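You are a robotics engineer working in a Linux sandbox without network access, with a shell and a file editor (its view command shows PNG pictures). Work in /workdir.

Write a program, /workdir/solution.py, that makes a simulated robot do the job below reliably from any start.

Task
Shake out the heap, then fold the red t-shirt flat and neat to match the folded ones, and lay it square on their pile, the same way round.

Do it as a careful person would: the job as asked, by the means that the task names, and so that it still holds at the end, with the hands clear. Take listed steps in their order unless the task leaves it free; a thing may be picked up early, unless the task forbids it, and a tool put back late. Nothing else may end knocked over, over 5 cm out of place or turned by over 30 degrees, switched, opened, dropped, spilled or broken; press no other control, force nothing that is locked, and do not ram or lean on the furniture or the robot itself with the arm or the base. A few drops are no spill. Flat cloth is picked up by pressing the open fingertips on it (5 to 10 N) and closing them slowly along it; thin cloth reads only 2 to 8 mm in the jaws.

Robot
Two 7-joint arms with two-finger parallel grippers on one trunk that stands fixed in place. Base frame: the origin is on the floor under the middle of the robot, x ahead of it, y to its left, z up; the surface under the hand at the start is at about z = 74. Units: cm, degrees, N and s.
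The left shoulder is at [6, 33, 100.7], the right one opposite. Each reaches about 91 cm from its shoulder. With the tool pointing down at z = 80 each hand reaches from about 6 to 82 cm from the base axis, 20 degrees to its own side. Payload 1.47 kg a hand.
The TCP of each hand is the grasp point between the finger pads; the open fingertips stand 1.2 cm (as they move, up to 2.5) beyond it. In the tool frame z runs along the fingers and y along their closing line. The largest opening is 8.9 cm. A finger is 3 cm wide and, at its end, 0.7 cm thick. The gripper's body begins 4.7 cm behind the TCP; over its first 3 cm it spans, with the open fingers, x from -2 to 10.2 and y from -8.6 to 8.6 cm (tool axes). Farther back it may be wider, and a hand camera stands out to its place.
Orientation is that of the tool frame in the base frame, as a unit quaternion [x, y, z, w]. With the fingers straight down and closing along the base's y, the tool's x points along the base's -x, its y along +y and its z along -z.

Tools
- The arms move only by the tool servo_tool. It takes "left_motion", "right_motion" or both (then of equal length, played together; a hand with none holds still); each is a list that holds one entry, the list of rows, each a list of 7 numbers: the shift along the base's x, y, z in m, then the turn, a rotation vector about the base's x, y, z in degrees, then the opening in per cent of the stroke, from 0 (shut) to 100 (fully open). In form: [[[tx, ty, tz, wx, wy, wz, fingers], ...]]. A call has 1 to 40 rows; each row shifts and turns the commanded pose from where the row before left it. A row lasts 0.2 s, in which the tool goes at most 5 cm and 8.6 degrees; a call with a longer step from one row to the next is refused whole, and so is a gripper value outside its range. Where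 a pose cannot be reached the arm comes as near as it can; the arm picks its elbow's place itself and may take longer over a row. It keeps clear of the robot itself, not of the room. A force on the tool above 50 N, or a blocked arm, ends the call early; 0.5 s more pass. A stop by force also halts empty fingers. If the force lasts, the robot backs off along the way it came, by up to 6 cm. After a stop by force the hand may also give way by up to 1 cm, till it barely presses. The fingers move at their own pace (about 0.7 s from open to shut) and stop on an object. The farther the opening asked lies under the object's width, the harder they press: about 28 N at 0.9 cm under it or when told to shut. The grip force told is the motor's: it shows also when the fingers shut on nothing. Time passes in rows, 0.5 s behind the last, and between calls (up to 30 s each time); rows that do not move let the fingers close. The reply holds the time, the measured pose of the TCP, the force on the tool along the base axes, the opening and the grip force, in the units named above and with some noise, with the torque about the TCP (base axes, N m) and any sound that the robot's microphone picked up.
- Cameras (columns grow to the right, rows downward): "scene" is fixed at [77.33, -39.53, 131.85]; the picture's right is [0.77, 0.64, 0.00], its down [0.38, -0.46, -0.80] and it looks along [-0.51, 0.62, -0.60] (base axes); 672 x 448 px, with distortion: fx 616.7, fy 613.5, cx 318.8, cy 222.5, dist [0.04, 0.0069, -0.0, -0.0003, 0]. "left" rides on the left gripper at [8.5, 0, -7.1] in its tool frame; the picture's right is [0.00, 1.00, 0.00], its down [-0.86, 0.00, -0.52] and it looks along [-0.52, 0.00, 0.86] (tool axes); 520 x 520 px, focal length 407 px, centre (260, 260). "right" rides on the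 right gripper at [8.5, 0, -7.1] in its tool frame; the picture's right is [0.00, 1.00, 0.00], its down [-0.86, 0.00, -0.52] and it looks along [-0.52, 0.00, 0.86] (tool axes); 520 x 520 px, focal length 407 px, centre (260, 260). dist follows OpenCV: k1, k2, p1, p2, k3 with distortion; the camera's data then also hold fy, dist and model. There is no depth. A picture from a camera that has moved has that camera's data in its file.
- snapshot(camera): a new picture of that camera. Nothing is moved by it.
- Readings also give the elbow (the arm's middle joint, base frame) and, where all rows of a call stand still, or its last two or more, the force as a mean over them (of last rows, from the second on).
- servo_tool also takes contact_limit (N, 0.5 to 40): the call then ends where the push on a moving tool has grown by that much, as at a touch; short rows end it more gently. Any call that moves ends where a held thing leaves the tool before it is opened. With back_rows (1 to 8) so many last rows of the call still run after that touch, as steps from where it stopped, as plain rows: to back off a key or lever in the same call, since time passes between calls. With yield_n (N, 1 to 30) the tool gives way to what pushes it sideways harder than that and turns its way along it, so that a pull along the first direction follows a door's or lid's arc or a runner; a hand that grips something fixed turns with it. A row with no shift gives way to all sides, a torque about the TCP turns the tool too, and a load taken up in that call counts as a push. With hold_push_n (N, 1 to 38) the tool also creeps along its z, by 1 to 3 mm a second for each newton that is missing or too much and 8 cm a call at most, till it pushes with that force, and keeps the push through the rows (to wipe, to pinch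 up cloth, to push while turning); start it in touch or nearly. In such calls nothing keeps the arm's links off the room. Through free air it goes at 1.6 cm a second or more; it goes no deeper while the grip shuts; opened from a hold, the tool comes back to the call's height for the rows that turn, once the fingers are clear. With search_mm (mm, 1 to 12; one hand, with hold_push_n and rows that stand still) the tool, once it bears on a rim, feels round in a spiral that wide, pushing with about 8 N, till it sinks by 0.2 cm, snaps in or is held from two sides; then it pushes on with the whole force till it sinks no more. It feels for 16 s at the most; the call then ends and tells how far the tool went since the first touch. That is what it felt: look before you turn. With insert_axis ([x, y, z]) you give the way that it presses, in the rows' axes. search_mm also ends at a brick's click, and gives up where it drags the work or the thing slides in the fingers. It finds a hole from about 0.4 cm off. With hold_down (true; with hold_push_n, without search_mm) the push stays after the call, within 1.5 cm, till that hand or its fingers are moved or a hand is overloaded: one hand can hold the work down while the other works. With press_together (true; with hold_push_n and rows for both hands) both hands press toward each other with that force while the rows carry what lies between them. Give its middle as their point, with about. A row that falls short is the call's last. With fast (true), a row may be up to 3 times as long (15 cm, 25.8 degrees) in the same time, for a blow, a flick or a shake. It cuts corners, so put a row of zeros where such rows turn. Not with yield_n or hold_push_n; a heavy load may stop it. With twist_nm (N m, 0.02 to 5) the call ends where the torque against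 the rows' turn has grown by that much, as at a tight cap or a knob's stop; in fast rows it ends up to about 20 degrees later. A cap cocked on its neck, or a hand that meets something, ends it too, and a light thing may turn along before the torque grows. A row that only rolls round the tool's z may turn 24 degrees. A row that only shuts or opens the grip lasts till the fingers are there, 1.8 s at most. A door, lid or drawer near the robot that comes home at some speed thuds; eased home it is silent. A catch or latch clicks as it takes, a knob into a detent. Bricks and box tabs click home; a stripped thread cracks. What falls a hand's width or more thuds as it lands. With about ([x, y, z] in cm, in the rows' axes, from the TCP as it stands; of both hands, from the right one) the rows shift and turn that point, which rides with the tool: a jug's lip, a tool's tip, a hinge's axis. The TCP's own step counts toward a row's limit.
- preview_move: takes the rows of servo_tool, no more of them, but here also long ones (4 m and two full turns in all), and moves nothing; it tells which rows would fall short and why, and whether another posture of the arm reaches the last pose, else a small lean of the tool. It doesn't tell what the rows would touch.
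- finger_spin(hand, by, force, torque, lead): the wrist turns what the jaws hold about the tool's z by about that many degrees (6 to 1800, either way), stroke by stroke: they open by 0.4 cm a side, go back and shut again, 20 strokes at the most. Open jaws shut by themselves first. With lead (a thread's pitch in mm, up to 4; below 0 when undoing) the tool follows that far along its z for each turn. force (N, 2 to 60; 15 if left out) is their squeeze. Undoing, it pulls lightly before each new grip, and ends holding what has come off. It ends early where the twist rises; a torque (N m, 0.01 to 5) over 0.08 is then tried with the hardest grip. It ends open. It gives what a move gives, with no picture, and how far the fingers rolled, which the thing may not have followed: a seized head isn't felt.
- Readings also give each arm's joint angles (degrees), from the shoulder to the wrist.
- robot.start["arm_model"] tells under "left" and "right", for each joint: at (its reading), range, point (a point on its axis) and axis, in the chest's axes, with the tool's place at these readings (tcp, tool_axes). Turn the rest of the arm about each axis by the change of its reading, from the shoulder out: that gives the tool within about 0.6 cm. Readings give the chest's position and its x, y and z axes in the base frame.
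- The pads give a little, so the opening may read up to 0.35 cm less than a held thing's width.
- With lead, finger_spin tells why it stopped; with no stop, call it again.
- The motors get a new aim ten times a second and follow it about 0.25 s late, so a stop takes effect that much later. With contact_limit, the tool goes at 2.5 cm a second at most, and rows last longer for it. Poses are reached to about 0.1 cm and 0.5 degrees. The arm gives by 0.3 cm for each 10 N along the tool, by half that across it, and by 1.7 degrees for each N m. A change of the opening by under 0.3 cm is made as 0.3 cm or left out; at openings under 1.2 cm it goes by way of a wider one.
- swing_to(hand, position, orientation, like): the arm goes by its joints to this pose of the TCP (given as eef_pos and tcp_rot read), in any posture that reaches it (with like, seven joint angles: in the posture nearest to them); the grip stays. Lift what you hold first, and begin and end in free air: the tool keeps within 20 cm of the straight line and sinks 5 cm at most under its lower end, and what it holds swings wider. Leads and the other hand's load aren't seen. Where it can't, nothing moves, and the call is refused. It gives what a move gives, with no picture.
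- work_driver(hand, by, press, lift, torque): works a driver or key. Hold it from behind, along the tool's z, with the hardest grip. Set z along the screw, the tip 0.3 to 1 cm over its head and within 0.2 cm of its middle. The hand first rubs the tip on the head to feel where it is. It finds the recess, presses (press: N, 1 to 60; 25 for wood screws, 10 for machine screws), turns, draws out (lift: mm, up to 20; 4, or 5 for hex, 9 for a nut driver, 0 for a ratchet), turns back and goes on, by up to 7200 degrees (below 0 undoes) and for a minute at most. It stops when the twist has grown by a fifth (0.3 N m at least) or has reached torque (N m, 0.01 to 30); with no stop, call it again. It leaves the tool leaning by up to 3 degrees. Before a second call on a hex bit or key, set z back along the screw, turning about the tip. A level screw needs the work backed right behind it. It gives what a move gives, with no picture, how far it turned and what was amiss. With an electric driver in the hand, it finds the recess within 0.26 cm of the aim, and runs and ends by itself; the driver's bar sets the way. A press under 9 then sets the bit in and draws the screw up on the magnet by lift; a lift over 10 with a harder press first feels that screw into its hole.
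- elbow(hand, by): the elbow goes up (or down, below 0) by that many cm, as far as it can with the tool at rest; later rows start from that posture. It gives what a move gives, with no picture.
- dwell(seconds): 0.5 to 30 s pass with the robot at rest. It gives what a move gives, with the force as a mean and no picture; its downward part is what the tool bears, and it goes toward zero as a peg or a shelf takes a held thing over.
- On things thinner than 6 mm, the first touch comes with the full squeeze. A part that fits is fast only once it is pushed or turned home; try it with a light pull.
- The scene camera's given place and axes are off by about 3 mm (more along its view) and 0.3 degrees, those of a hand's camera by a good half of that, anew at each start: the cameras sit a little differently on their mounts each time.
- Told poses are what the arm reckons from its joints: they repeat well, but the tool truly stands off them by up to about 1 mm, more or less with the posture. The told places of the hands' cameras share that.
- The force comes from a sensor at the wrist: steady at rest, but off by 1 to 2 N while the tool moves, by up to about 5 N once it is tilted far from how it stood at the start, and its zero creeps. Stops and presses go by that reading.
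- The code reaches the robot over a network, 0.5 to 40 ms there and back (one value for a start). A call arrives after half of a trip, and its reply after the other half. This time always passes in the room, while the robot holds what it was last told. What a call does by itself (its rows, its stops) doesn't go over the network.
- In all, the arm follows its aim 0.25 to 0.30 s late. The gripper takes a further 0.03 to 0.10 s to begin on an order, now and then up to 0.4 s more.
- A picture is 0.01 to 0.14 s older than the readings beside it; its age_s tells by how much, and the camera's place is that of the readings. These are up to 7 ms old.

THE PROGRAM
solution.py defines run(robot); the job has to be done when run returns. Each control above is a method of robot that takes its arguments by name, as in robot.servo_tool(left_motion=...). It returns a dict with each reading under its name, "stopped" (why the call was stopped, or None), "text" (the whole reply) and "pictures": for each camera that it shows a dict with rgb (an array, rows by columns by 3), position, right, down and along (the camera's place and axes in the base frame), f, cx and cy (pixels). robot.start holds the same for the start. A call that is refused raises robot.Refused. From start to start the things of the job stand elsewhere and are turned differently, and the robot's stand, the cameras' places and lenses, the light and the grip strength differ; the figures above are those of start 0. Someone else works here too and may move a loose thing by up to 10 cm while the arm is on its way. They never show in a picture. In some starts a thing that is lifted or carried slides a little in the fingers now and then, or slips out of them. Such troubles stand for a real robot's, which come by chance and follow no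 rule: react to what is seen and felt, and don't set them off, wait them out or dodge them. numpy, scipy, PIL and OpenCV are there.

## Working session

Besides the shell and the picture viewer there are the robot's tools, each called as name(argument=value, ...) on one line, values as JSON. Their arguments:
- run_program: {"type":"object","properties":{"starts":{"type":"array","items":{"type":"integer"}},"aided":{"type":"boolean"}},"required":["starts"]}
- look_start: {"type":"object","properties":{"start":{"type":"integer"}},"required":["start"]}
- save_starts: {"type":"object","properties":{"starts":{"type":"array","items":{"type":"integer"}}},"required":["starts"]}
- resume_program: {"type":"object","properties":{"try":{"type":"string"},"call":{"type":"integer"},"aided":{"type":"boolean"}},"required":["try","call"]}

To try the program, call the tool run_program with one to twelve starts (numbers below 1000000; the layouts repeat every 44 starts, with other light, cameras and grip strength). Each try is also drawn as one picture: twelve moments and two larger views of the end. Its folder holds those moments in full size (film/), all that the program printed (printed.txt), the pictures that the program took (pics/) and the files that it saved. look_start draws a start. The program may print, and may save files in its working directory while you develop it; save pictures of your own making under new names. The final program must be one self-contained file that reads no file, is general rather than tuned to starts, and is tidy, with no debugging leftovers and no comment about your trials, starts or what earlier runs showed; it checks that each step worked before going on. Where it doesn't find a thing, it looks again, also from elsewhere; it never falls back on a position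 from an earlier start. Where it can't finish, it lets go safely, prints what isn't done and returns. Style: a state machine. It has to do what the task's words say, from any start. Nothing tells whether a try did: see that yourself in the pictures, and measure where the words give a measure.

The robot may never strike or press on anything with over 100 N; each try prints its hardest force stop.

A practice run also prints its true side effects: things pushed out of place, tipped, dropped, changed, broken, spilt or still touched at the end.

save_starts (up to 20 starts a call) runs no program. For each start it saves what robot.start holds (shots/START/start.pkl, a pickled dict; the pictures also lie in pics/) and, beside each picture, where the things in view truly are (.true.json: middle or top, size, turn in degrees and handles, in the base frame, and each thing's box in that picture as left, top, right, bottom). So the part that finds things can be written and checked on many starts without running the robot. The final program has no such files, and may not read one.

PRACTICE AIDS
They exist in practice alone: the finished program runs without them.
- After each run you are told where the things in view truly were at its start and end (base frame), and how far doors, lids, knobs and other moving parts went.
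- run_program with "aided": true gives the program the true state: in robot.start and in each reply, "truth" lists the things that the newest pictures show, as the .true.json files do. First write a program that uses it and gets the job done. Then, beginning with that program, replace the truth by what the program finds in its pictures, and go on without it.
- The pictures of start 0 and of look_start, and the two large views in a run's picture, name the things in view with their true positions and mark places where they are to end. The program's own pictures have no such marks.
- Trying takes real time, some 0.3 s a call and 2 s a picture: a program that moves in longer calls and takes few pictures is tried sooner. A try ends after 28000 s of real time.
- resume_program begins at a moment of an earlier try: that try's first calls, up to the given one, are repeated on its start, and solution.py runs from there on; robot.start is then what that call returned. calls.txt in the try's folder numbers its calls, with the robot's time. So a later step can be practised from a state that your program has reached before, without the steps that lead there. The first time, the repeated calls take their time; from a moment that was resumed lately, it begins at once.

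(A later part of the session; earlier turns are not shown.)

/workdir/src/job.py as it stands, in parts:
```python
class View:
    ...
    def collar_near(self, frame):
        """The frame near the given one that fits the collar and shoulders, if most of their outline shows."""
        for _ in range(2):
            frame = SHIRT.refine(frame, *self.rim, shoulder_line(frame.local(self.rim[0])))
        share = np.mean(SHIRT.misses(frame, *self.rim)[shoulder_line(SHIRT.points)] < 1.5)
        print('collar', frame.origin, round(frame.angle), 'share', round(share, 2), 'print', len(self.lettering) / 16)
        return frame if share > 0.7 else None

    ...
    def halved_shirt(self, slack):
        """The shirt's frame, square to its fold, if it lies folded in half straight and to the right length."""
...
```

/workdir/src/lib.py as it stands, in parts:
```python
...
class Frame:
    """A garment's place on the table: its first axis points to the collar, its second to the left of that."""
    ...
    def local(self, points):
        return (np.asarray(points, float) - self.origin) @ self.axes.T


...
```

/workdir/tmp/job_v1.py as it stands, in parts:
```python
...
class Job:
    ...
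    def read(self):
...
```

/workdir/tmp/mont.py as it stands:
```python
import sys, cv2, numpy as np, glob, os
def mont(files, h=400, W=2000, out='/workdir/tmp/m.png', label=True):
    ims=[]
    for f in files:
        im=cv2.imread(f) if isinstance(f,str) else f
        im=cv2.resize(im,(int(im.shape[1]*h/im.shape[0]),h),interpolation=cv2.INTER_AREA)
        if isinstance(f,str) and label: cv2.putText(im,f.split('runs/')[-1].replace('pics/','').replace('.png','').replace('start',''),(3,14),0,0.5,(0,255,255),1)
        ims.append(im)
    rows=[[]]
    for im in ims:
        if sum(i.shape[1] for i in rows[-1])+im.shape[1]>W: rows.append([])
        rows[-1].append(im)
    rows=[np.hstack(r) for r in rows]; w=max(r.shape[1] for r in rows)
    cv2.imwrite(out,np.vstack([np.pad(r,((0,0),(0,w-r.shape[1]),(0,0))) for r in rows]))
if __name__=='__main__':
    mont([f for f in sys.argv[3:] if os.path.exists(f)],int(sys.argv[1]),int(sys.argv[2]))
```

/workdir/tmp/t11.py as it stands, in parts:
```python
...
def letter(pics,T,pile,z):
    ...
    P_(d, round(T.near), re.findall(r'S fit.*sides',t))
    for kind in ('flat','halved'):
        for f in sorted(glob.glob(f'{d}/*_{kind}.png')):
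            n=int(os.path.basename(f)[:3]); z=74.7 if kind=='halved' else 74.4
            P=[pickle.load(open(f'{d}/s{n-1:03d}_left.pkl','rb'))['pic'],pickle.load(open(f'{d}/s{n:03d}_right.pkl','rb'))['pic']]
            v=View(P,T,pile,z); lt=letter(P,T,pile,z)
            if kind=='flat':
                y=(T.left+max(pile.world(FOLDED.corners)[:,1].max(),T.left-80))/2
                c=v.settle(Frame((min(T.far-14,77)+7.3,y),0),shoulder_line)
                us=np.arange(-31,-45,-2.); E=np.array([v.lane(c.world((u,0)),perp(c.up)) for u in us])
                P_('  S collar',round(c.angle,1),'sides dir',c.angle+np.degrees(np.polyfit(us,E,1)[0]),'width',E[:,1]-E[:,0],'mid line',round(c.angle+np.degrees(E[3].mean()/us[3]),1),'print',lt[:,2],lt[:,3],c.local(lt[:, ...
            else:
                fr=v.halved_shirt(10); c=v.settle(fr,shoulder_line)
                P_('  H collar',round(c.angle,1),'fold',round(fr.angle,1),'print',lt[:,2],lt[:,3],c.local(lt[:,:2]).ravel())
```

run_program(starts=[1,6,9,37,27,32,34,20,0,2,30,16], aided=true)

```text
start 1: the program ran to its end; ended at 434 s after 193 calls; force stops 0; side effects: shirt pile was pushed out of place; picture: runs/017_start1/film.png
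truly, at the start (base frame, cm): red work t-shirt middle [47.3, -13.2, 78.4], its own corners (two of the hem, then the upper outer ends) [[56.7, -12.5, 74.3], [46.3, -15.1, 74.2], [55.4, -0.7, 75.2], [54.2, -19.2, 74.1]], the middle of its top edge [36.4, -10.1, 74.4], 12% lying open
truly, at the end (base frame, cm): red work t-shirt middle [46.0, -30.6, 79.4], its own corners (two of the hem, then the upper outer ends) [[54.7, -37.5, 78.2], [55.5, -41.0, 78.3], [55.6, -30.9, 79.3], [45.9, -36.6, 78.0]], the middle of its top edge [61.1, -41.0, 78.4], 27% lying open; folded red t-shirt middle [47.9, -33.0, 76.9], turned -124.0 degrees; folded red t-shirt middle [48.5, -33.2, 74.9], turned -124.0 degrees
D span 72.2
S [78.3  6.9] 0 slopes [ 0.  -1.5 -0.2] width 45.8
SETBACK in fold_half a move was cut short
D span 70.0
D span 74.2
S [78.1  6.9] -1 slopes [ 0.  -0.3 -1.4] width 45.3
H [62.8 23.3] 1 skew -0.9 length 35.7 sides [-24.7  23.8]
slid 2 [-0.8  0.2] 2
H [62.7 23.4] 1 skew -1.1 length 35.6 sides [-24.8  23.7]

start 6: the program ran to its end; ended at 258 s after 122 calls; force stops 0; side effects: none; picture: runs/017_start6/film.png
truly, at the start (base frame, cm): red work t-shirt middle [42.3, 1.8, 78.4], its own corners (two of the hem, then the upper outer ends) [[51.7, 2.5, 74.3], [41.3, -0.1, 74.2], [50.4, 14.3, 75.2], [49.2, -4.2, 74.1]], the middle of its top edge [31.4, 4.9, 74.4], 12% lying open
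truly, at the end (base frame, cm): red work t-shirt middle [41.7, 22.4, 74.7], its own corners (two of the hem, then the upper outer ends) [[29.0, -16.6, 74.2], [48.3, 10.3, 75.1], [26.3, 57.7, 74.6], [72.7, 9.8, 74.9]], the middle of its top edge [58.0, 44.2, 74.2], 63% lying open
D span 62.7
D span 71.2
D span 72.9
SETBACK in shake_out the cloth is out of reach
SETBACK in shake_out the cloth is out of reach
SETBACK in shake_out the cloth is out of reach
SETBACK in shake_out the cloth is out of reach
Not done: the shirt is not folded and stacked; stopped at shake out

start 9: the program ran to its end; ended at 450 s after 210 calls; force stops 0; side effects: none; picture: runs/017_start9/film.png
truly, at the start (base frame, cm): red work t-shirt middle [57.4, -13.2, 78.4], its own corners (two of the hem, then the upper outer ends) [[66.7, -12.5, 74.3], [56.3, -15.1, 74.2], [65.4, -0.7, 75.2], [64.2, -19.2, 74.1]], the middle of its top edge [46.4, -10.1, 74.4], 12% lying open; folded red t-shirt middle [60.7, -50.8, 76.9], turned -88.0 degrees; folded red t-shirt middle [62.4, -50.2, 74.9], turned -91.0 degrees
truly, at the end (base frame, cm): red work t-shirt middle [59.5, -50.3, 79.2], its own corners (two of the hem, then the upper outer ends) [[72.2, -48.5, 78.1], [71.3, -55.0, 78.4], [65.8, -44.9, 79.8], [64.2, -54.6, 78.0]], the middle of its top edge [78.2, -49.5, 78.1], 29% lying open
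D span 72.1
S [85.4  9.3] 6 slopes [ 0.   1.9 -2.3] width 43.3
H [77.8 13.2] 1 skew 6.7 length 41.2 sides [-16.1  33.1]
D span 75.0
S [84.4  7.4] 3 slopes [ 0.  -5.7 -5.1] width 45.1
H [72.5 22.8] 0 skew -1.9 length 36.2 sides [-24.8  23. ]
slid 2 [-0.5  0.2] 0
H [72.4 22.8] 1 skew -1.2 length 36.1 sides [-24.5  23.5]
near [-17.7 -17.4 -17.3 -17.2] far [17.9 18.4 19.  17.1] right [-13.1 -13.3 -13.4] left [13.2 14.6 14.6] top 82.6
patted top 82.6
over 0.0625 print [-2.7  0.4] 32.125
slid 3 [0.6 0.1] 2

start 37: the program ran to its end; ended at 306 s after 145 calls; force stops 0; side effects: none; picture: runs/017_start37/film.png
truly, at the start (base frame, cm): red work t-shirt middle [47.4, -13.2, 78.4], its own corners (two of the hem, then the upper outer ends) [[56.7, -12.5, 74.3], [46.3, -15.1, 74.2], [55.4, -0.7, 75.2], [54.2, -19.2, 74.1]], the middle of its top edge [36.4, -10.1, 74.4], 12% lying open
truly, at the end (base frame, cm): red work t-shirt middle [52.6, -59.3, 79.4], its own corners (two of the hem, then the upper outer ends) [[63.8, -59.4, 78.3], [64.5, -61.8, 79.0], [60.2, -55.9, 78.6], [58.4, -65.9, 78.0]], the middle of its top edge [71.9, -59.3, 78.1], 29% lying open
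D span 70.9
S [78.1  8.3] 1 slopes [ 0.  -1.7 -0.1] width 45.0
H [63.4 23.1] 2 skew 0.0 length 36.4 sides [-24.7  24.1]
slid 3 [-0.4 -0. ] 0
H [63.4 23.1] 2 skew 0.0 length 36.5 sides [-24.5  24. ]
near [-18.7 -19.1 -19.1 -18.4] far [16.5 17.7 17.9 15.7] right [-12.9 -13.1 -13.5] left [12.9 14.  14. ] top 83.0
patted top 83.0
over 0.0 print [-4.1  1. ] 28.0625
slid 2 [3.4 0. ] 0

start 27: the program ran to its end; ended at 434 s after 211 calls; force stops 0; side effects: shirt pile was pushed out of place; picture: runs/017_start27/film.png
truly, at the start (base frame, cm): red work t-shirt middle [42.4, -13.2, 78.4], its own corners (two of the hem, then the upper outer ends) [[51.7, -12.5, 74.3], [41.3, -15.1, 74.2], [50.4, -0.7, 75.2], [49.2, -19.2, 74.1]], the middle of its top edge [31.4, -10.1, 74.4], 12% lying open
truly, at the end (base frame, cm): red work t-shirt middle [45.8, -31.6, 79.1], its own corners (two of the hem, then the upper outer ends) [[56.3, -38.3, 78.1], [51.3, -43.4, 78.5], [51.7, -33.4, 80.0], [46.4, -40.2, 78.0]], the middle of its top edge [61.1, -42.7, 78.1], 30% lying open
D span 65.1
D span 70.4
D span 68.3
D span 73.3
S [71.6  8.1] 2 slopes [ 0.  -3.6 -2.7] width 45.0
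H [64.3 22.6] 1 skew 0.6 length 37.3 sides [-24.1  24.9]
slid 2 [-0.4  0.4] -1
H [64.3 22.6] 1 skew 0.7 length 37.3 sides [-24.1  24.9]
near [-17.7 -17.8 -17.9 -18.3] far [17.7 18.6 18.6 16.6] right [-13.  -14.2 -13.4] left [13.7 13.8 13.5] top 81.8
patted top 81.8
over 0.0 print [-3.3  1.2] 29.5625

start 32: the program ran to its end; ended at 191 s after 94 calls; force stops 0; side effects: none; picture: runs/017_start32/film.png
truly, at the start (base frame, cm): red work t-shirt middle [52.3, -8.3, 78.4], its own corners (two of the hem, then the upper outer ends) [[61.7, -7.5, 74.3], [51.3, -10.1, 74.2], [60.4, 4.3, 75.2], [59.2, -14.2, 74.1]], the middle of its top edge [41.4, -5.1, 74.4], 12% lying open
truly, at the end (base frame, cm): red work t-shirt middle [46.8, 13.5, 74.6], its own corners (two of the hem, then the upper outer ends) [[29.3, -26.0, 74.6], [63.2, 4.2, 74.8], [33.9, 49.4, 77.8], [76.2, 0.7, 74.8]], the middle of its top edge [61.0, 35.2, 74.2], 60% lying open
D span 69.3
D span 72.7
SETBACK in shake_out the cloth is out of reach
SETBACK in shake_out the cloth is out of reach
SETBACK in shake_out the cloth is out of reach
SETBACK in shake_out the cloth is out of reach
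SETBACK in shake_out the cloth is out of reach
Not done: the shirt is not folded and stacked; stopped at shake out

start 34: the program ran to its end; ended at 463 s after 219 calls; force stops 0; side effects: none; picture: runs/017_start34/film.png
truly, at the start (base frame, cm): red work t-shirt middle [57.3, -3.2, 78.4], its own corners (two of the hem, then the upper outer ends) [[66.7, -2.5, 74.3], [56.3, -5.1, 74.2], [65.4, 9.3, 75.2], [64.2, -9.2, 74.1]], the middle of its top edge [46.4, -0.1, 74.4], 12% lying open; folded red t-shirt middle [59.7, -34.4, 76.9], turned -102.0 degrees; folded red t-shirt middle [61.2, -34.1, 74.9], turned -105.0 degrees
truly, at the end (base frame, cm): red work t-shirt middle [58.7, -33.3, 79.0], its own corners (two of the hem, then the upper outer ends) [[74.4, -34.0, 78.1], [70.6, -40.5, 78.1], [64.7, -29.6, 78.9], [63.4, -39.6, 78.0]], the middle of its top edge [76.0, -37.9, 78.1], 29% lying open
D span 67.1
S [85.9 19.7] 1 slopes [ 0.   4.3 -2. ] width 43.5
H [77.7 15.7] 1 skew 5.7 length 39.6 sides [-17.6  32.4]
D span 74.9
S [85.2 18.5] -1 slopes [ 0.  -3.6 -4.8] width 46.0
H [73.3 23.7] 3 skew 0.2 length 35.9 sides [-24.1  24.7]
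slid 3 [-0.7  0. ] -1
H [73.3 23.7] 3 skew 0.3 length 35.9 sides [-24.1  24.8]
near [-17.5 -17.3 -17.5 -17.7] far [16.8 18.2 17.8 15.7] right [-12.9 -13.1 -13.4] left [13.4 14.5 14.9] top 81.3
patted top 81.3
over 0.0 print [-4.4  0.6] 27.6875
slid 3 [0.5 0.6] -1

start 20: the program ran to its end; ended at 302 s after 144 calls; force stops 0; side effects: none; picture: runs/017_start20/film.png
truly, at the start (base frame, cm): red work t-shirt middle [47.4, -13.2, 78.4], its own corners (two of the hem, then the upper outer ends) [[56.7, -12.5, 74.3], [46.3, -15.1, 74.2], [55.4, -0.7, 75.2], [54.2, -19.2, 74.1]], the middle of its top edge [36.4, -10.1, 74.4], 12% lying open; folded red t-shirt middle [49.1, -54.5, 76.9], turned -73.0 degrees; folded red t-shirt middle [50.3, -53.7, 74.9], turned -76.0 degrees
truly, at the end (base frame, cm): red work t-shirt middle [47.2, -54.3, 79.3], its own corners (two of the hem, then the upper outer ends) [[54.7, -51.6, 79.4], [59.8, -55.3, 78.5], [53.1, -46.6, 78.9], [55.1, -58.7, 78.0]], the middle of its top edge [66.8, -49.2, 78.1], 30% lying open
D span 69.8
S [77.2  8.4] 4 slopes [ 0.  -6.3 -4.9] width 46.2
H [64.1 21.9] 1 skew 0.0 length 37.3 sides [-24.1  24.2]
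slid 2 [-0.4 -0.2] 1
H [64.1 21.9] 1 skew -0.3 length 37.3 sides [-24.2  23.9]
near [-20.4 -20.8 -19.5 -19.2] far [16.9 18.8 18.6 16.3] right [-13.  -13.4 -13.5] left [13.2 14.  13.7] top 83.1
patted top 83.1
over 2.3125 print [-3.7  0.3] 27.875
slid 3 [2.2 0.7] 0
Not done: the shirt does not lie neatly on the pile

start 0: the program ran to its end; ended at 338 s after 162 calls; force stops 0; side effects: none; picture: runs/017_start0/film.png
truly, at the start (base frame, cm): red work t-shirt middle [50.7, -3.7, 78.4], its own corners (two of the hem, then the upper outer ends) [[41.3, -4.5, 74.3], [51.7, -1.9, 74.2], [42.6, -16.2, 75.2], [43.8, 2.2, 74.1]], the middle of its top edge [61.6, -6.9, 74.4], 12% lying open; folded red t-shirt middle [56.4, -51.2, 76.9], turned -106.0 degrees; folded red t-shirt middle [57.9, -50.5, 74.9], turned -109.0 degrees
truly, at the end (base frame, cm): red work t-shirt middle [45.2, 13.9, 74.8], its own corners (two of the hem, then the upper outer ends) [[30.8, -28.2, 74.3], [60.2, 2.7, 74.2], [30.6, 48.5, 76.2], [73.0, 6.1, 74.1]], the middle of its top edge [53.0, 37.0, 74.2], 51% lying open
D span 73.3
S [82.1 12.2] 3 slopes [ 0.  -2.8 -4.9] width 46.3
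H [69.8 23.1] -1 skew 0.0 length 37.9 sides [-25.4  23.9]
D span 73.3
D span 68.9
SETBACK in shake_out the cloth is out of reach
D span 75.6

start 2: the program ran to its end; ended at 425 s after 195 calls; force stops 0; side effects: shirt pile was pushed out of place; picture: runs/017_start2/film.png
truly, at the start (base frame, cm): red work t-shirt middle [40.7, -3.7, 78.4], its own corners (two of the hem, then the upper outer ends) [[31.3, -4.5, 74.3], [41.7, -1.9, 74.2], [32.6, -16.2, 75.2], [33.8, 2.2, 74.1]], the middle of its top edge [51.6, -6.9, 74.4], 12% lying open; folded red t-shirt middle [53.0, -47.8, 76.9], turned -92.0 degrees; folded red t-shirt middle [54.7, -47.7, 74.9], turned -95.0 degrees
truly, at the end (base frame, cm): red work t-shirt middle [45.8, -31.8, 79.1], its own corners (two of the hem, then the upper outer ends) [[58.8, -36.7, 78.1], [54.0, -42.3, 78.3], [54.4, -30.8, 79.3], [46.5, -38.7, 78.0]], the middle of its top edge [61.1, -42.8, 78.1], 29% lying open; folded red t-shirt middle [47.5, -32.9, 74.9], turned -125.0 degrees
D span 72.8
S [72.5 12.5] 0 slopes [ 0.  -2.  -0.7] width 45.0
H [64.1 25.5] 0 skew -4.3 length 37.1 sides [-26.3  22.2]
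D span 73.9
D span 70.8
S [73. 13.] 2 slopes [ 0.  -1.8 -1.7] width 45.1
H [63.2 24.7] 2 skew -2.9 length 36.4 sides [-25.4  23.4]
slid 2 [-0.1 -0. ] 0
H [63.2 24.7] 1 skew -3.4 length 36.3 sides [-25.7  23.1]

start 30: the program ran to its end; ended at 290 s after 139 calls; force stops 0; side effects: none; picture: runs/017_start30/film.png
truly, at the start (base frame, cm): red work t-shirt middle [55.7, -8.7, 78.4], its own corners (two of the hem, then the upper outer ends) [[46.3, -9.5, 74.3], [56.7, -6.9, 74.2], [47.6, -21.2, 75.2], [48.8, -2.8, 74.1]], the middle of its top edge [66.6, -11.9, 74.4], 12% lying open
truly, at the end (base frame, cm): red work t-shirt middle [56.6, -57.7, 79.2], its own corners (two of the hem, then the upper outer ends) [[67.1, -55.6, 78.6], [67.4, -58.0, 78.6], [61.7, -53.9, 79.9], [64.7, -63.0, 78.1]], the middle of its top edge [76.0, -55.2, 78.1], 30% lying open
D span 72.9
S [83.5  6.9] 2 slopes [ 0.  -4.3 -1.5] width 44.6
H [72.8 22.1] -1 skew -0.7 length 36.2 sides [-24.2  24.3]
slid 2 [-0.5 -0. ] 1
H [72.7 22.2] 0 skew -0.1 length 36.0 sides [-24.   24.5]
near [-18.3 -18.9 -18.9 -18. ] far [17.3 19.2 18.7 16.2] right [-12.9 -13.6 -13.3] left [13.6 14.3 14.3] top 82.6
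patted top 82.6
over 0.0 print [-3.7  2.1] 27.875
slid 2 [-0.5  0. ] 2

start 16: the program ran to its end; ended at 301 s after 147 calls; force stops 0; side effects: none; picture: runs/017_start16/film.png
truly, at the start (base frame, cm): red work t-shirt middle [50.7, -3.7, 78.4], its own corners (two of the hem, then the upper outer ends) [[41.3, -4.5, 74.3], [51.7, -1.9, 74.2], [42.6, -16.2, 75.2], [43.8, 2.2, 74.1]], the middle of its top edge [61.6, -6.9, 74.4], 12% lying open
truly, at the end (base frame, cm): red work t-shirt middle [46.2, 16.6, 74.7], its own corners (two of the hem, then the upper outer ends) [[30.9, -21.7, 74.2], [55.1, 7.0, 74.1], [39.0, 50.4, 76.1], [74.0, 2.6, 74.2]], the middle of its top edge [60.9, 36.8, 74.7], 56% lying open
D span 72.9
S [82.9 14. ] 1 slopes [ 0.  -1.1 -1.9] width 45.5
H [68.7 25.6] -1 skew -4.5 length 37.6 sides [-27.   21.3]
D span 72.0
D span 68.0
SETBACK in shake_out the cloth is out of reach
SETBACK in shake_out the cloth is out of reach
SETBACK in shake_out the cloth is out of reach
```

```bash
cd /workdir && grep -h VAR runs/017_start1/log.txt; cat > tmp/sheet.py <<'E'
# contact sheet: sheet.py RUN kinds H W [starts...]; pictures of each start in time order, each start on new rows
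import sys,glob,cv2,numpy as np,pickle,re,os
run,kinds,H,W=sys.argv[1],sys.argv[2].split(','),int(sys.argv[3]),int(sys.argv[4])
flow=os.environ.get('FLOW')
dirs=[f'/workdir/runs/{run}_start{k}' for k in sys.argv[5:]] or sorted(glob.glob(f'/workdir/runs/{run}_start*'),key=lambda d:int(d.split('start')[1]))
rows=[[]]
for d in dirs:
    fs=[]
    for k in kinds:
        if k.startswith('scene'): fs+=sorted(glob.glob(f'{d}/s*_scene.pkl'))[int(k[5:]):][:1]
        else: fs+=glob.glob(f'{d}/[0-9]*_{k}.png')
    if not flow and rows[-1]: rows.append([])
    for f in sorted(fs,key=lambda f:int(re.search(r'(\d+)_[a-z]+\.p',f)[1])):
        if f.endswith('pkl'): im=pickle.load(open(f,'rb'))['pic']['rgb'][...,::-1].copy()
        else:
            im=cv2.imread(f)
            if re.search('_p[a-z]+.png',f):
                g=(im[...,1]==255)&(im[...,2]==0); i,j=np.nonzero(g); ci,cj=int(i.mean()),int(j.mean())
                im=np.pad(im,((220,220),(220,220),(0,0)))[ci+10:ci+430,cj+20:cj+420].copy()
        im=cv2.resize(im,(im.shape[1]*H//im.shape[0],H),interpolation=cv2.INTER_AREA)
        cv2.putText(im,d.split('start')[1]+' '+f.split('/')[-1][:-4],(3,14),0,0.5,(0,255,255),1)
        if sum(i.shape[1] for i in rows[-1])+im.shape[1]>W: rows.append([])
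        rows[-1].append(im)
rows=[np.hstack(r) for r in rows if r]; w=max(r.shape[1] for r in rows)
cv2.imwrite('/workdir/tmp/m.png',np.vstack([np.pad(r,((0,0),(0,w-r.shape[1]),(0,0))) for r in rows]))
E
python3 tmp/sheet.py 017 tail,diag,flat,halved 205 2000 1 6 9 37 27 32 34 20
```

```text
VAR {'grip': 1, 'inset': 2.6, 'pat': 1, 'side': 1, 'checks': 1, 'most': 13, 'stop': None} /workdir/runs/017_start1
```

View /workdir/tmp/m.png

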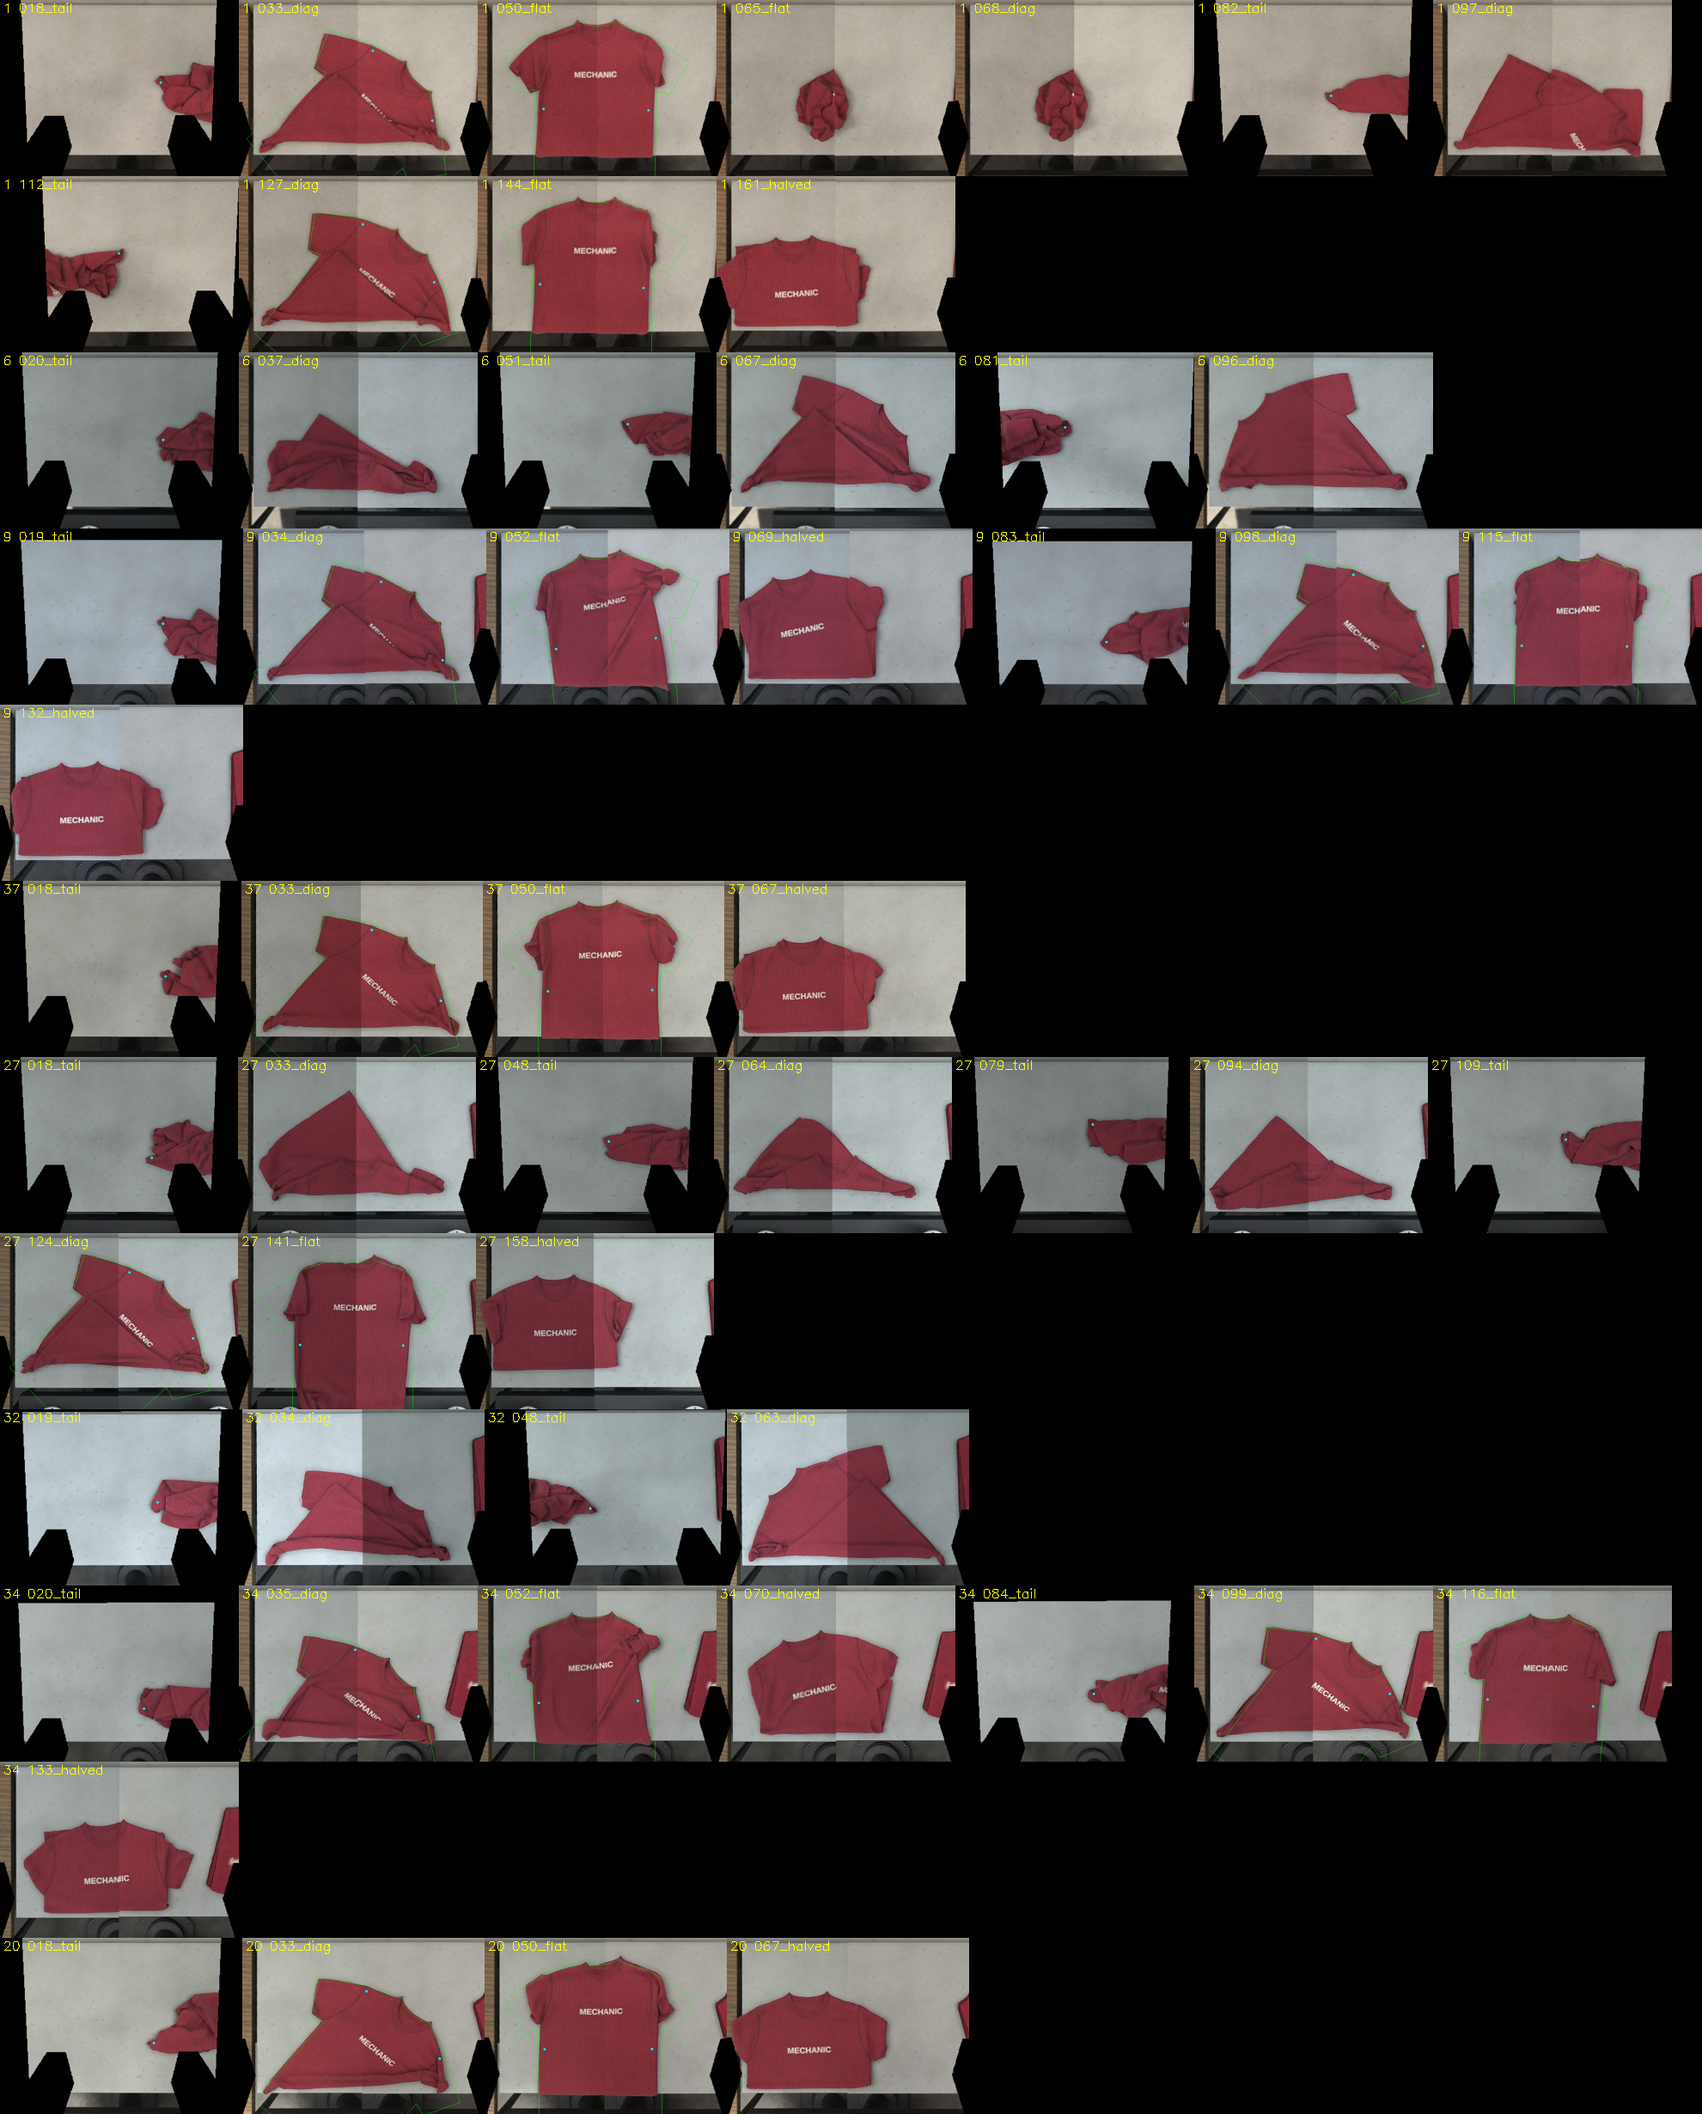

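```bash
cd /workdir && python3 tmp/sheet.py 017 tail,diag,flat,halved 205 2000 0 2 30 16; cp tmp/m.png tmp/m1.png; for k in 1 6 9 37 27 32 34 20 0 2 30 16; do echo $k $(grep -m1 "== tail" runs/017_start$k/log.txt) $(grep -m1 stance runs/017_start$k/log.txt); done; for k in 1 6 9 37 0 2; do echo $k $(grep -m1 "== tail" runs/016_start$k/log.txt); done; grep -B12 -A3 SETBACK runs/017_start1/log.txt | cut -c1-300
```

```text
1 == tail H [[53.6, -8.8, 74.3], [51.2, -24.8, 76.4]] S [[45.2, -38.4, 114.5], [45.7, -11.4, 75.5]] N [53.6, -27.4, 85.3] open 0.16 top 116.6 stance right [52.8 -0.8] -114 0
6 == tail H [[43.9, 5.6, 74.4], [46.2, -9.7, 75.1]] S [[43.2, -23.5, 114.3], [46.3, 5.6, 76.9]] N [52.3, -22.6, 84.1] open 0.17 top 116.3 stance right [47.7 14. ] -97 0
9 == tail H [[58.6, -8.5, 74.4], [54.7, -26.9, 75.3]] S [[48.6, -38.7, 114.1], [48.4, -12.2, 75.6]] N [58.8, -34.8, 86.0] open 0.16 top 116.3 stance right [62.7 -1.1] -112 0
37 == tail H [[48.5, -9.7, 74.3], [47.7, -28.9, 75.6]] S [[45.4, -38.8, 115.0], [53.6, -17.0, 76.0]] N [45.7, -31.4, 84.9] open 0.16 top 116.6 stance right [52.8 -1. ] -115 0
27 == tail H [[48.3, -8.5, 74.2], [41.3, -17.0, 78.0]] S [[42.4, -38.4, 114.5], [41.6, -6.2, 75.5]] N [52.4, -33.4, 83.9] open 0.17 top 116.2 stance right [47.5 -1.5] -106 0
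32 == tail H [[51.6, -0.7, 74.7], [58.9, -26.3, 74.1]] S [[48.1, -33.8, 114.6], [46.2, -7.0, 75.0]] N [53.8, -24.7, 85.1] open 0.17 top 116.0 stance right [58. 3.5] -107 0
34 == tail H [[54.4, 6.6, 74.1], [44.0, -4.8, 76.6]] S [[51.1, -24.7, 113.4], [42.3, 0.6, 74.9]] N [54.1, -21.6, 83.4] open 0.17 top 115.5 stance right [63.3 8.5] -36 20
20 == tail H [[44.2, -3.7, 74.7], [52.7, -33.1, 74.2]] S [[45.5, -38.7, 113.1], [57.0, -16.3, 74.7]] N [45.6, -32.4, 84.3] open 0.19 top 116.5 stance right [52.5 -0.6] -111 0
0 == tail H [[54.6, 4.5, 75.5], [52.8, -22.6, 74.4]] S [[48.6, -33.8, 114.0], [50.0, -13.9, 74.1]] N [44.0, -29.6, 86.1] open 0.17 top 116.7 stance right [ 45.4 -16.2] 56 0
2 == tail H [[55.2, 5.3, 74.2], [54.1, -19.0, 74.7]] S [[42.1, -34.0, 113.4], [44.8, -10.0, 74.3]] N [39.1, -29.3, 86.8] open 0.18 top 116.5 stance right [ 35.7 -15.9] 56 0
30 == tail H [[58.4, 3.1, 74.4], [58.2, -21.9, 76.5]] S [[48.1, -38.7, 114.0], [48.8, -18.7, 75.0]] N [45.6, -30.1, 87.0] open 0.16 top 116.5 stance right [ 50.7 -20.7] 55 0
16 == tail H [[55.2, 6.7, 75.5], [55.2, -16.7, 76.3]] S [[47.9, -33.7, 114.9], [48.9, -11.3, 74.1]] N [43.9, -30.7, 86.5] open 0.16 top 116.8 stance right [ 45.1 -15.7] 56 0
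1 == tail H [[40.1, -1.8, 74.4], [39.4, -16.9, 76.7]] S [[48.2, -37.2, 114.0], [45.7, -13.4, 74.1]] N [45.4, -41.1, 85.3] open 0.18 top 116.5
6 == tail H [[36.2, 15.1, 74.8], [37.3, -4.5, 76.5]] S [[45.9, -22.5, 113.9], [44.6, 1.9, 74.1]] N [45.7, -26.8, 84.6] open 0.19 top 116.3
9 == tail H [[43.8, -1.1, 74.2], [44.2, -17.4, 76.5]] S [[52.0, -37.4, 113.9], [48.7, -15.1, 74.1]] N [48.4, -41.6, 85.3] open 0.18 top 116.4
37 == tail H [[41.1, -0.2, 74.3], [40.0, -18.2, 76.1]] S [[48.8, -37.4, 113.4], [45.5, -15.3, 74.1]] N [47.1, -42.0, 85.6] open 0.18 top 116.4
0 == tail H [[53.3, 6.4, 75.1], [55.3, -17.9, 76.5]] S [[48.4, -33.8, 113.5], [50.7, -11.9, 74.1]] N [45.6, -29.7, 85.7] open 0.16 top 116.6
2 == tail H [[55.1, 2.4, 74.2], [43.2, -22.5, 75.0]] S [[42.4, -33.8, 113.8], [39.3, -14.0, 75.0]] N [48.1, -23.7, 86.9] open 0.16 top 116.3
     l [43.3 28.1 77.1] F[0.5 0.1 0.1] w4.99 j[ 17   6  -9 148   2  26 -84] e[ 14  31 129]
     r [ 42.7 -13.8  77.2] F[-0.5 -0.1  0. ] w4.96 j[ 32  11  -4 140   2  28 -64] e[ 16 -28 128]
#54 servo n=4 {'hold_push_n': 7.0, 'insert_axis': [0, 0, -1]} t=126.1 (+1.4, wall 15/1169) 
     l [43.4 28.1 76.5] F[-1.3  0.1  7.8] w5.04 j[ 16   7  -9 148   2  24 -85] e[ 15  31 129]
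     r [ 42.8 -13.7  76.5] F[-2.5 -1.5  9.7] w5.04 j[ 32  13  -4 140   3  27 -64] e[ 16 -27 128]
#55 servo n=5 {'hold_push_n': 7.0, 'insert_axis': [0, 0, -1]} t=133.9 (+7.8, wall 101/1270) 
     l [43.5 28.  76.8] F[-1.   0.   8.8] w0.36 j[ 16   7  -8 148   2  25 -85] e[ 15  31 129]
     r [ 42.9 -13.6  76.8] F[-0.1 -0.2  6.9] w0.89 j[ 32  12  -4 140   2  27 -63] e[ 16 -27 128]
#56 servo n=9  t=135.1 (+1.2, wall 18/1288) STOP stopped in row 3 (right hand): the held thing left the tool; the commanded pose is now the measured one
     l [46.4 28.3 89.2] F[ 0.1 -0.1 -0.6] w0.36 j[ 16  -6  -9 137  -1  49 -83] e[  8  33 130]
     r [ 45.9 -14.2  89.2] F[-0.1  0.3 -0.3] w0.0 j[ 30   0  -5 130   0  51 -64] e[ 11 -31 130]
     TEXT stopped in row 3 (right hand): the held thing left the tool; the commanded pose is now the measured one
SETBACK in fold_half a move was cut short
#57 servo n=2  t=136.4 (+1.3, wall 12/1300) 
     r [ 45.9 -14.2  89.3] F[-0.3  0.2 -0.2] w4.49 j[ 30   0  -5 129   0  51 -64] e[ 11 -31 130]
#58 servo n=3  t=137.7 (+1.3, wall 11/1311) 
```

View /workdir/tmp/m1.png

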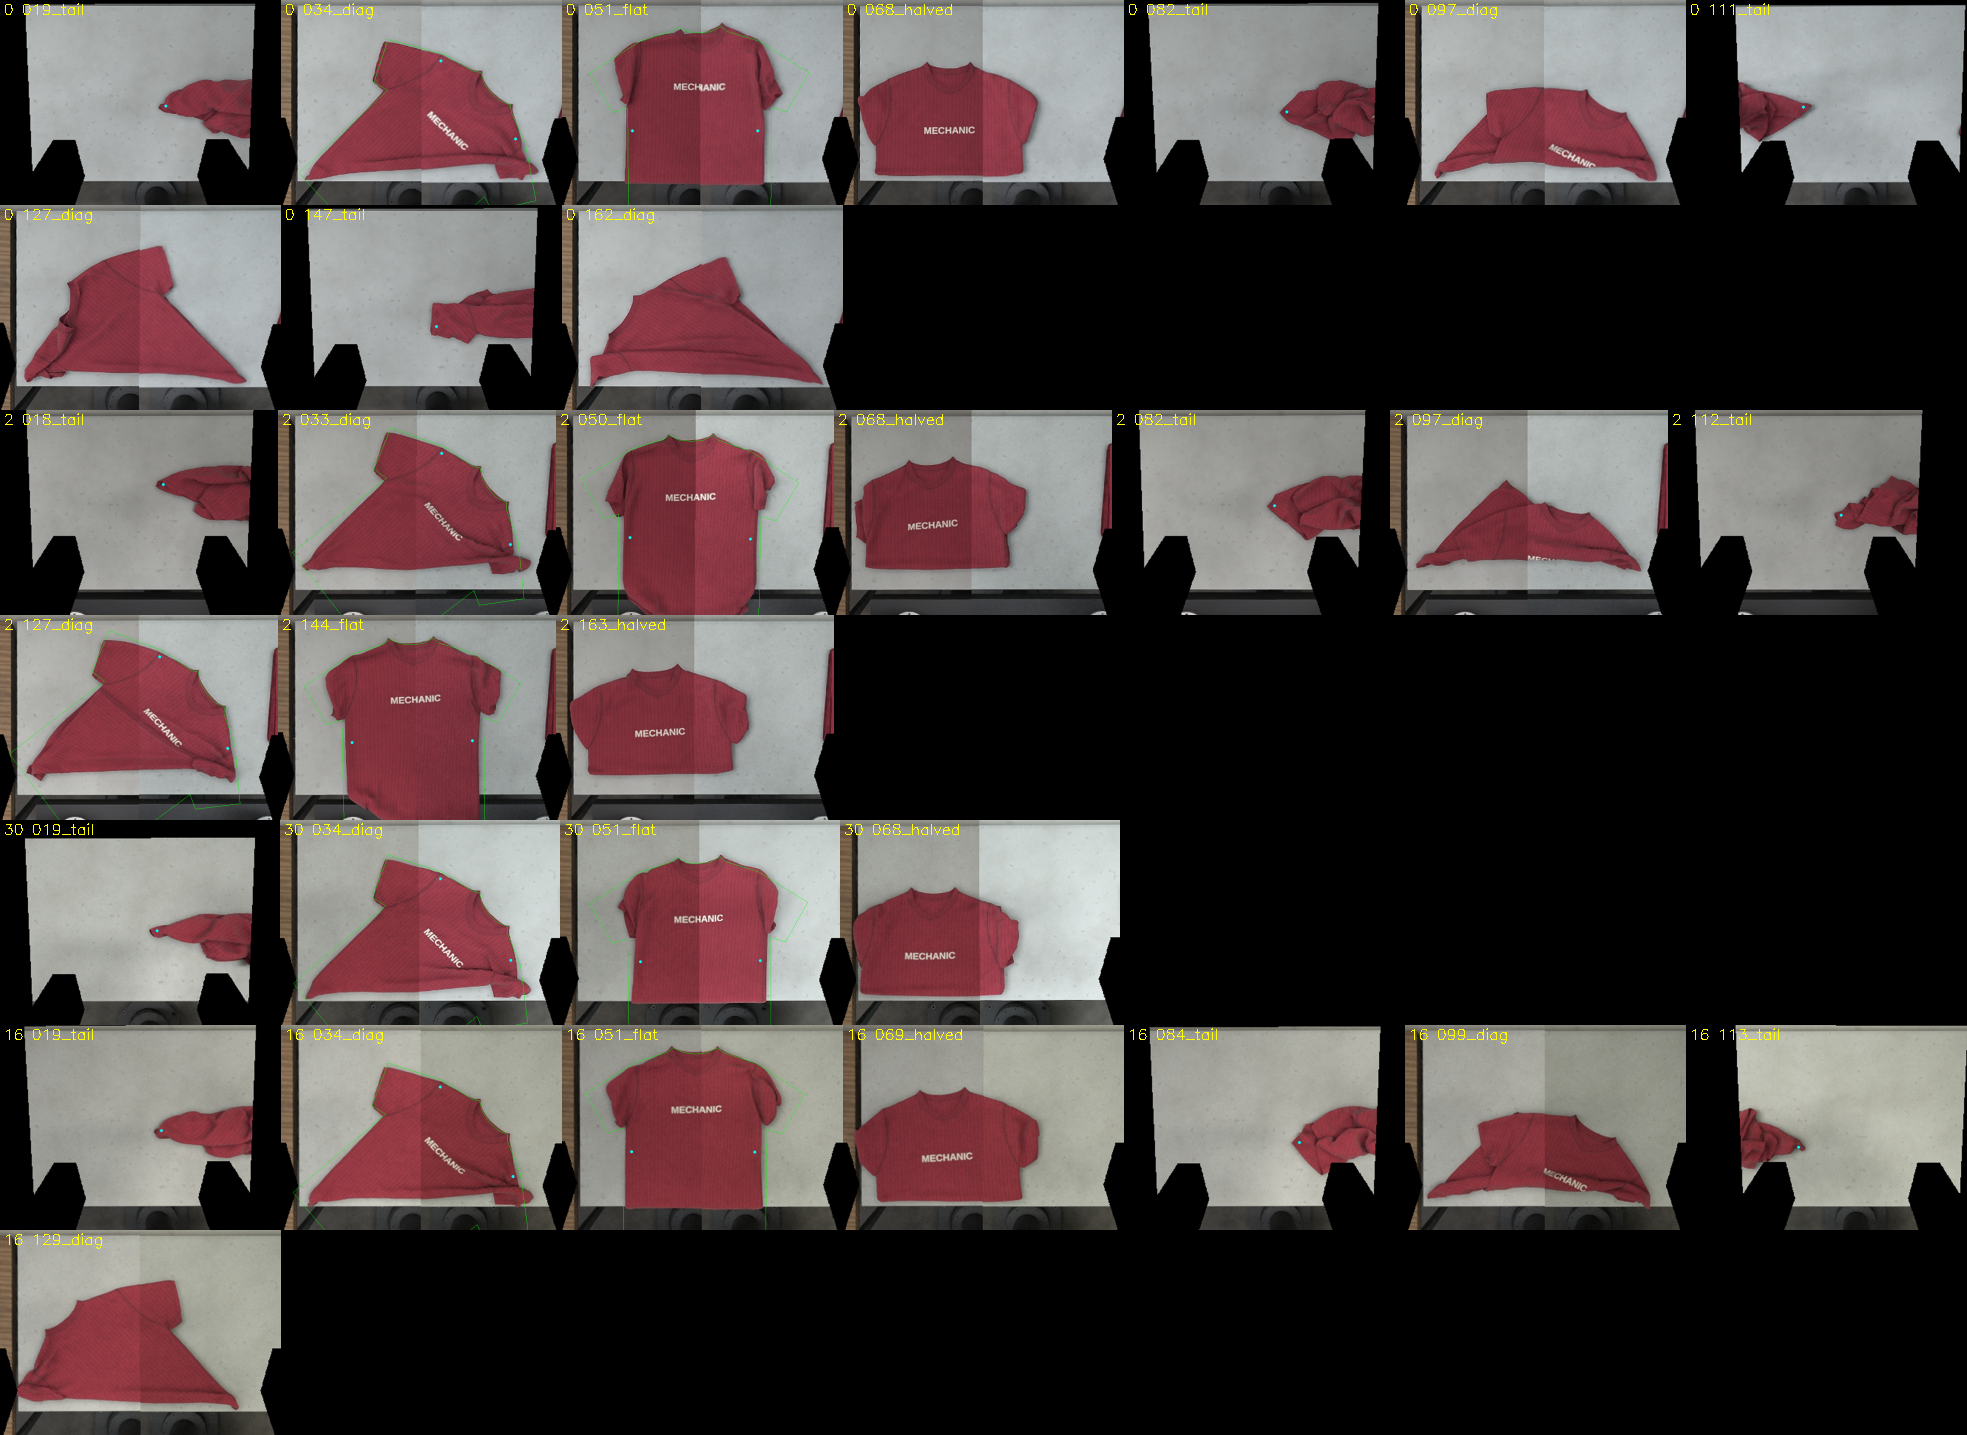

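```bash
cd /workdir && python3 - <<'E'
import glob,cv2,numpy as np,sys
sys.path.insert(0,'tmp')
from mont import mont
ims=[]
for k in (9,37,27,34,20,30):
    d=f'runs/017_start{k}'
    h=cv2.imread(sorted(glob.glob(d+'/*_half.png'))[-1])[100:480,0:560]; ims.append(h)
    im=cv2.imread(glob.glob(d+'/*_packet.png')[0]); g=(im[...,1]==255)&(im[...,2]==0); i,j=np.nonzero(g); ci,cj=int(i.mean()),int(j.mean())
    ims.append(np.pad(im,((220,220),(220,220),(0,0)))[ci+10:ci+430,cj+20:cj+420].copy())
    for f in sorted(glob.glob(d+'/*_side.png')): ims.append(cv2.imread(f))
mont(ims,300,1800)
E
cd tmp/w; python3 - <<'E'
s=open('/workdir/tmp/t11.py').read()
s=s.replace("v.settle(Frame((min(T.far-14,77)+7.3,y),0),shoulder_line)","v.collar_near(Frame((min(T.far-14,77)+7.3,y),0))\n                if c is None: continue")
s=s.replace("fr=v.halved_shirt(10); c=v.settle(fr,shoulder_line)","fr=v.halved_shirt(10)\n                if fr is None: continue\n                c=v.collar_near(fr)")
s=s.replace("'width',E[:,1]-E[:,0],","")
s=s.replace("c.local(lt[:,:2]).ravel())\n","c.local(lt[:,:2]).ravel())\n",1)
s=s.replace("for kind in ('flat','halved'):\n        for f in sorted(glob.glob(f'{d}/*_{kind}.png')):","for f in sorted(glob.glob(f'{d}/*_flat.png')+glob.glob(f'{d}/*_halved.png')):\n            kind=f.split('_')[-1][:-4]")
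s=s.replace("lt=letter(P,T,pile,z)","lt=letter(P,T,pile,z)\n            if not len(lt): continue")
open('/workdir/tmp/t11.py','w').write(s)
E
python3 ../t11.py 017
```

```text
/workdir/runs/017_start0 30 []
  S collar 2.6 sides dir [-0.2  0. ] mid line -2.2 print [1.  1.2] [16.5 16.8] [-20.2   1.6 -20.6   1. ]
  H collar -0.5 fold -0.5 print [0.9] [16.8] [-22.7  -0.5]
/workdir/runs/017_start1 25 []
  S collar -0.2 sides dir [-0.8 -2.6] mid line -0.4 print [1.1 1.6] [16.5 16.8] [-21.2   0.7 -21.4   0.7]
  S collar -1.5 sides dir [-2.1 -1.5] mid line -2.9 print [0.8 1. ] [16.8 17. ] [-21.1   0.3 -21.3   0.4]
  H collar 1.4 fold 0.5 print [3.4] [17.1] [-22.9  -0.1]
/workdir/runs/017_start16 30 []
  S collar 0.8 sides dir [ 0.  -0.8] mid line -1.1 print [2.1 2. ] [16.8 16.8] [-20.8   0.3 -21.    0.2]
  H collar 3.5 fold -1.0 print [3.6] [16.9] [-22.9  -0.1]
/workdir/runs/017_start2 19 []
  S collar 0.1 sides dir [-2.3 -1.5] mid line -0.6 print [1.4 1.6] [16.8 16.8] [-21.2   0.3 -21.2   0.4]
  H collar 4.7 fold 0.5 print [4.8] [16.9] [-22.2   1.4]
  S collar 2.1 sides dir [-1.6  2. ] mid line 0.3 print [3.1 3.2] [16.9 16.9] [-20.8  -0.3 -20.8  -0.4]
  H collar 4.4 fold 1.5 print [3.] [16.9] [-22.3   0.3]
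/workdir/runs/017_start20 25 []
  S collar 3.9 sides dir [-2.5 -2.1] mid line -0.9 print [0.7 0.8] [16.8 16.8] [-20.4   1.2 -20.5   1.4]
  H collar 1.0 fold 1.0 print [1.6] [16.8] [-22.5   0. ]
/workdir/runs/017_start27 19 []
  S collar 1.8 sides dir [-3.6  0. ] mid line -1.0 print [-0.2  0.2] [16.8 16.5] [-20.1   0.1 -20.2  -0. ]
  H collar 0.5 fold 1.0 print [1.5] [16.8] [-23.    0.2]
/workdir/runs/017_start30 35 []
  S collar 2.4 sides dir [ 0.  -3.6] mid line 1.1 print [1.7 1.6] [16.6 16.6] [-21.    1.  -20.8   1.3]
  H collar 0.2 fold -0.5 print [1.] [17.] [-22.8   1.6]
/workdir/runs/017_start32 30 []
/workdir/runs/017_start34 35 []
  S collar 0.6 sides dir [7.4 2.3] mid line -1.3 print [5.1 5.1] [17.2 16.9] [-21.4   1.  -21.2   0.6]
  H collar -4.8 fold 1.0 print [14.] [17.2] [-23.9   8.6]
  S collar -1.1 sides dir [-5.8 -3.6] mid line -5.8 print [-1.2 -1.1] [17.  16.8] [-21.3   1.7 -21.2   1.3]
  H collar 2.3 fold 2.6 print [3.4] [17.3] [-23.5   0.2]
/workdir/runs/017_start37 25 []
  S collar 1.3 sides dir [ 0.7 -1.5] mid line 1.3 print [2.5 2.4] [16.8 16.8] [-21.2  -0.2 -21.2  -0.2]
  H collar 2.0 fold 2.0 print [3.2] [16.9] [-22.6   0.2]
/workdir/runs/017_start6 20 []
/workdir/runs/017_start9 34 []
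  S collar 6.4 sides dir [10.7  5.8] mid line 4.0 print [9.2 9.6] [17.  17.1] [-20.    0.8 -19.3   0.8]
  H collar -6.1 fold 0.5 print [12.1] [17.2] [-23.7   9.6]
  S collar 3.2 sides dir [-3.6 -1.5] mid line -1.8 print [1.2 1.3] [16.8 17. ] [-21.4   1.3 -20.8   1. ]
  H collar 1.9 fold 0.0 print [2.] [17.] [-22.3  -0.2]
```

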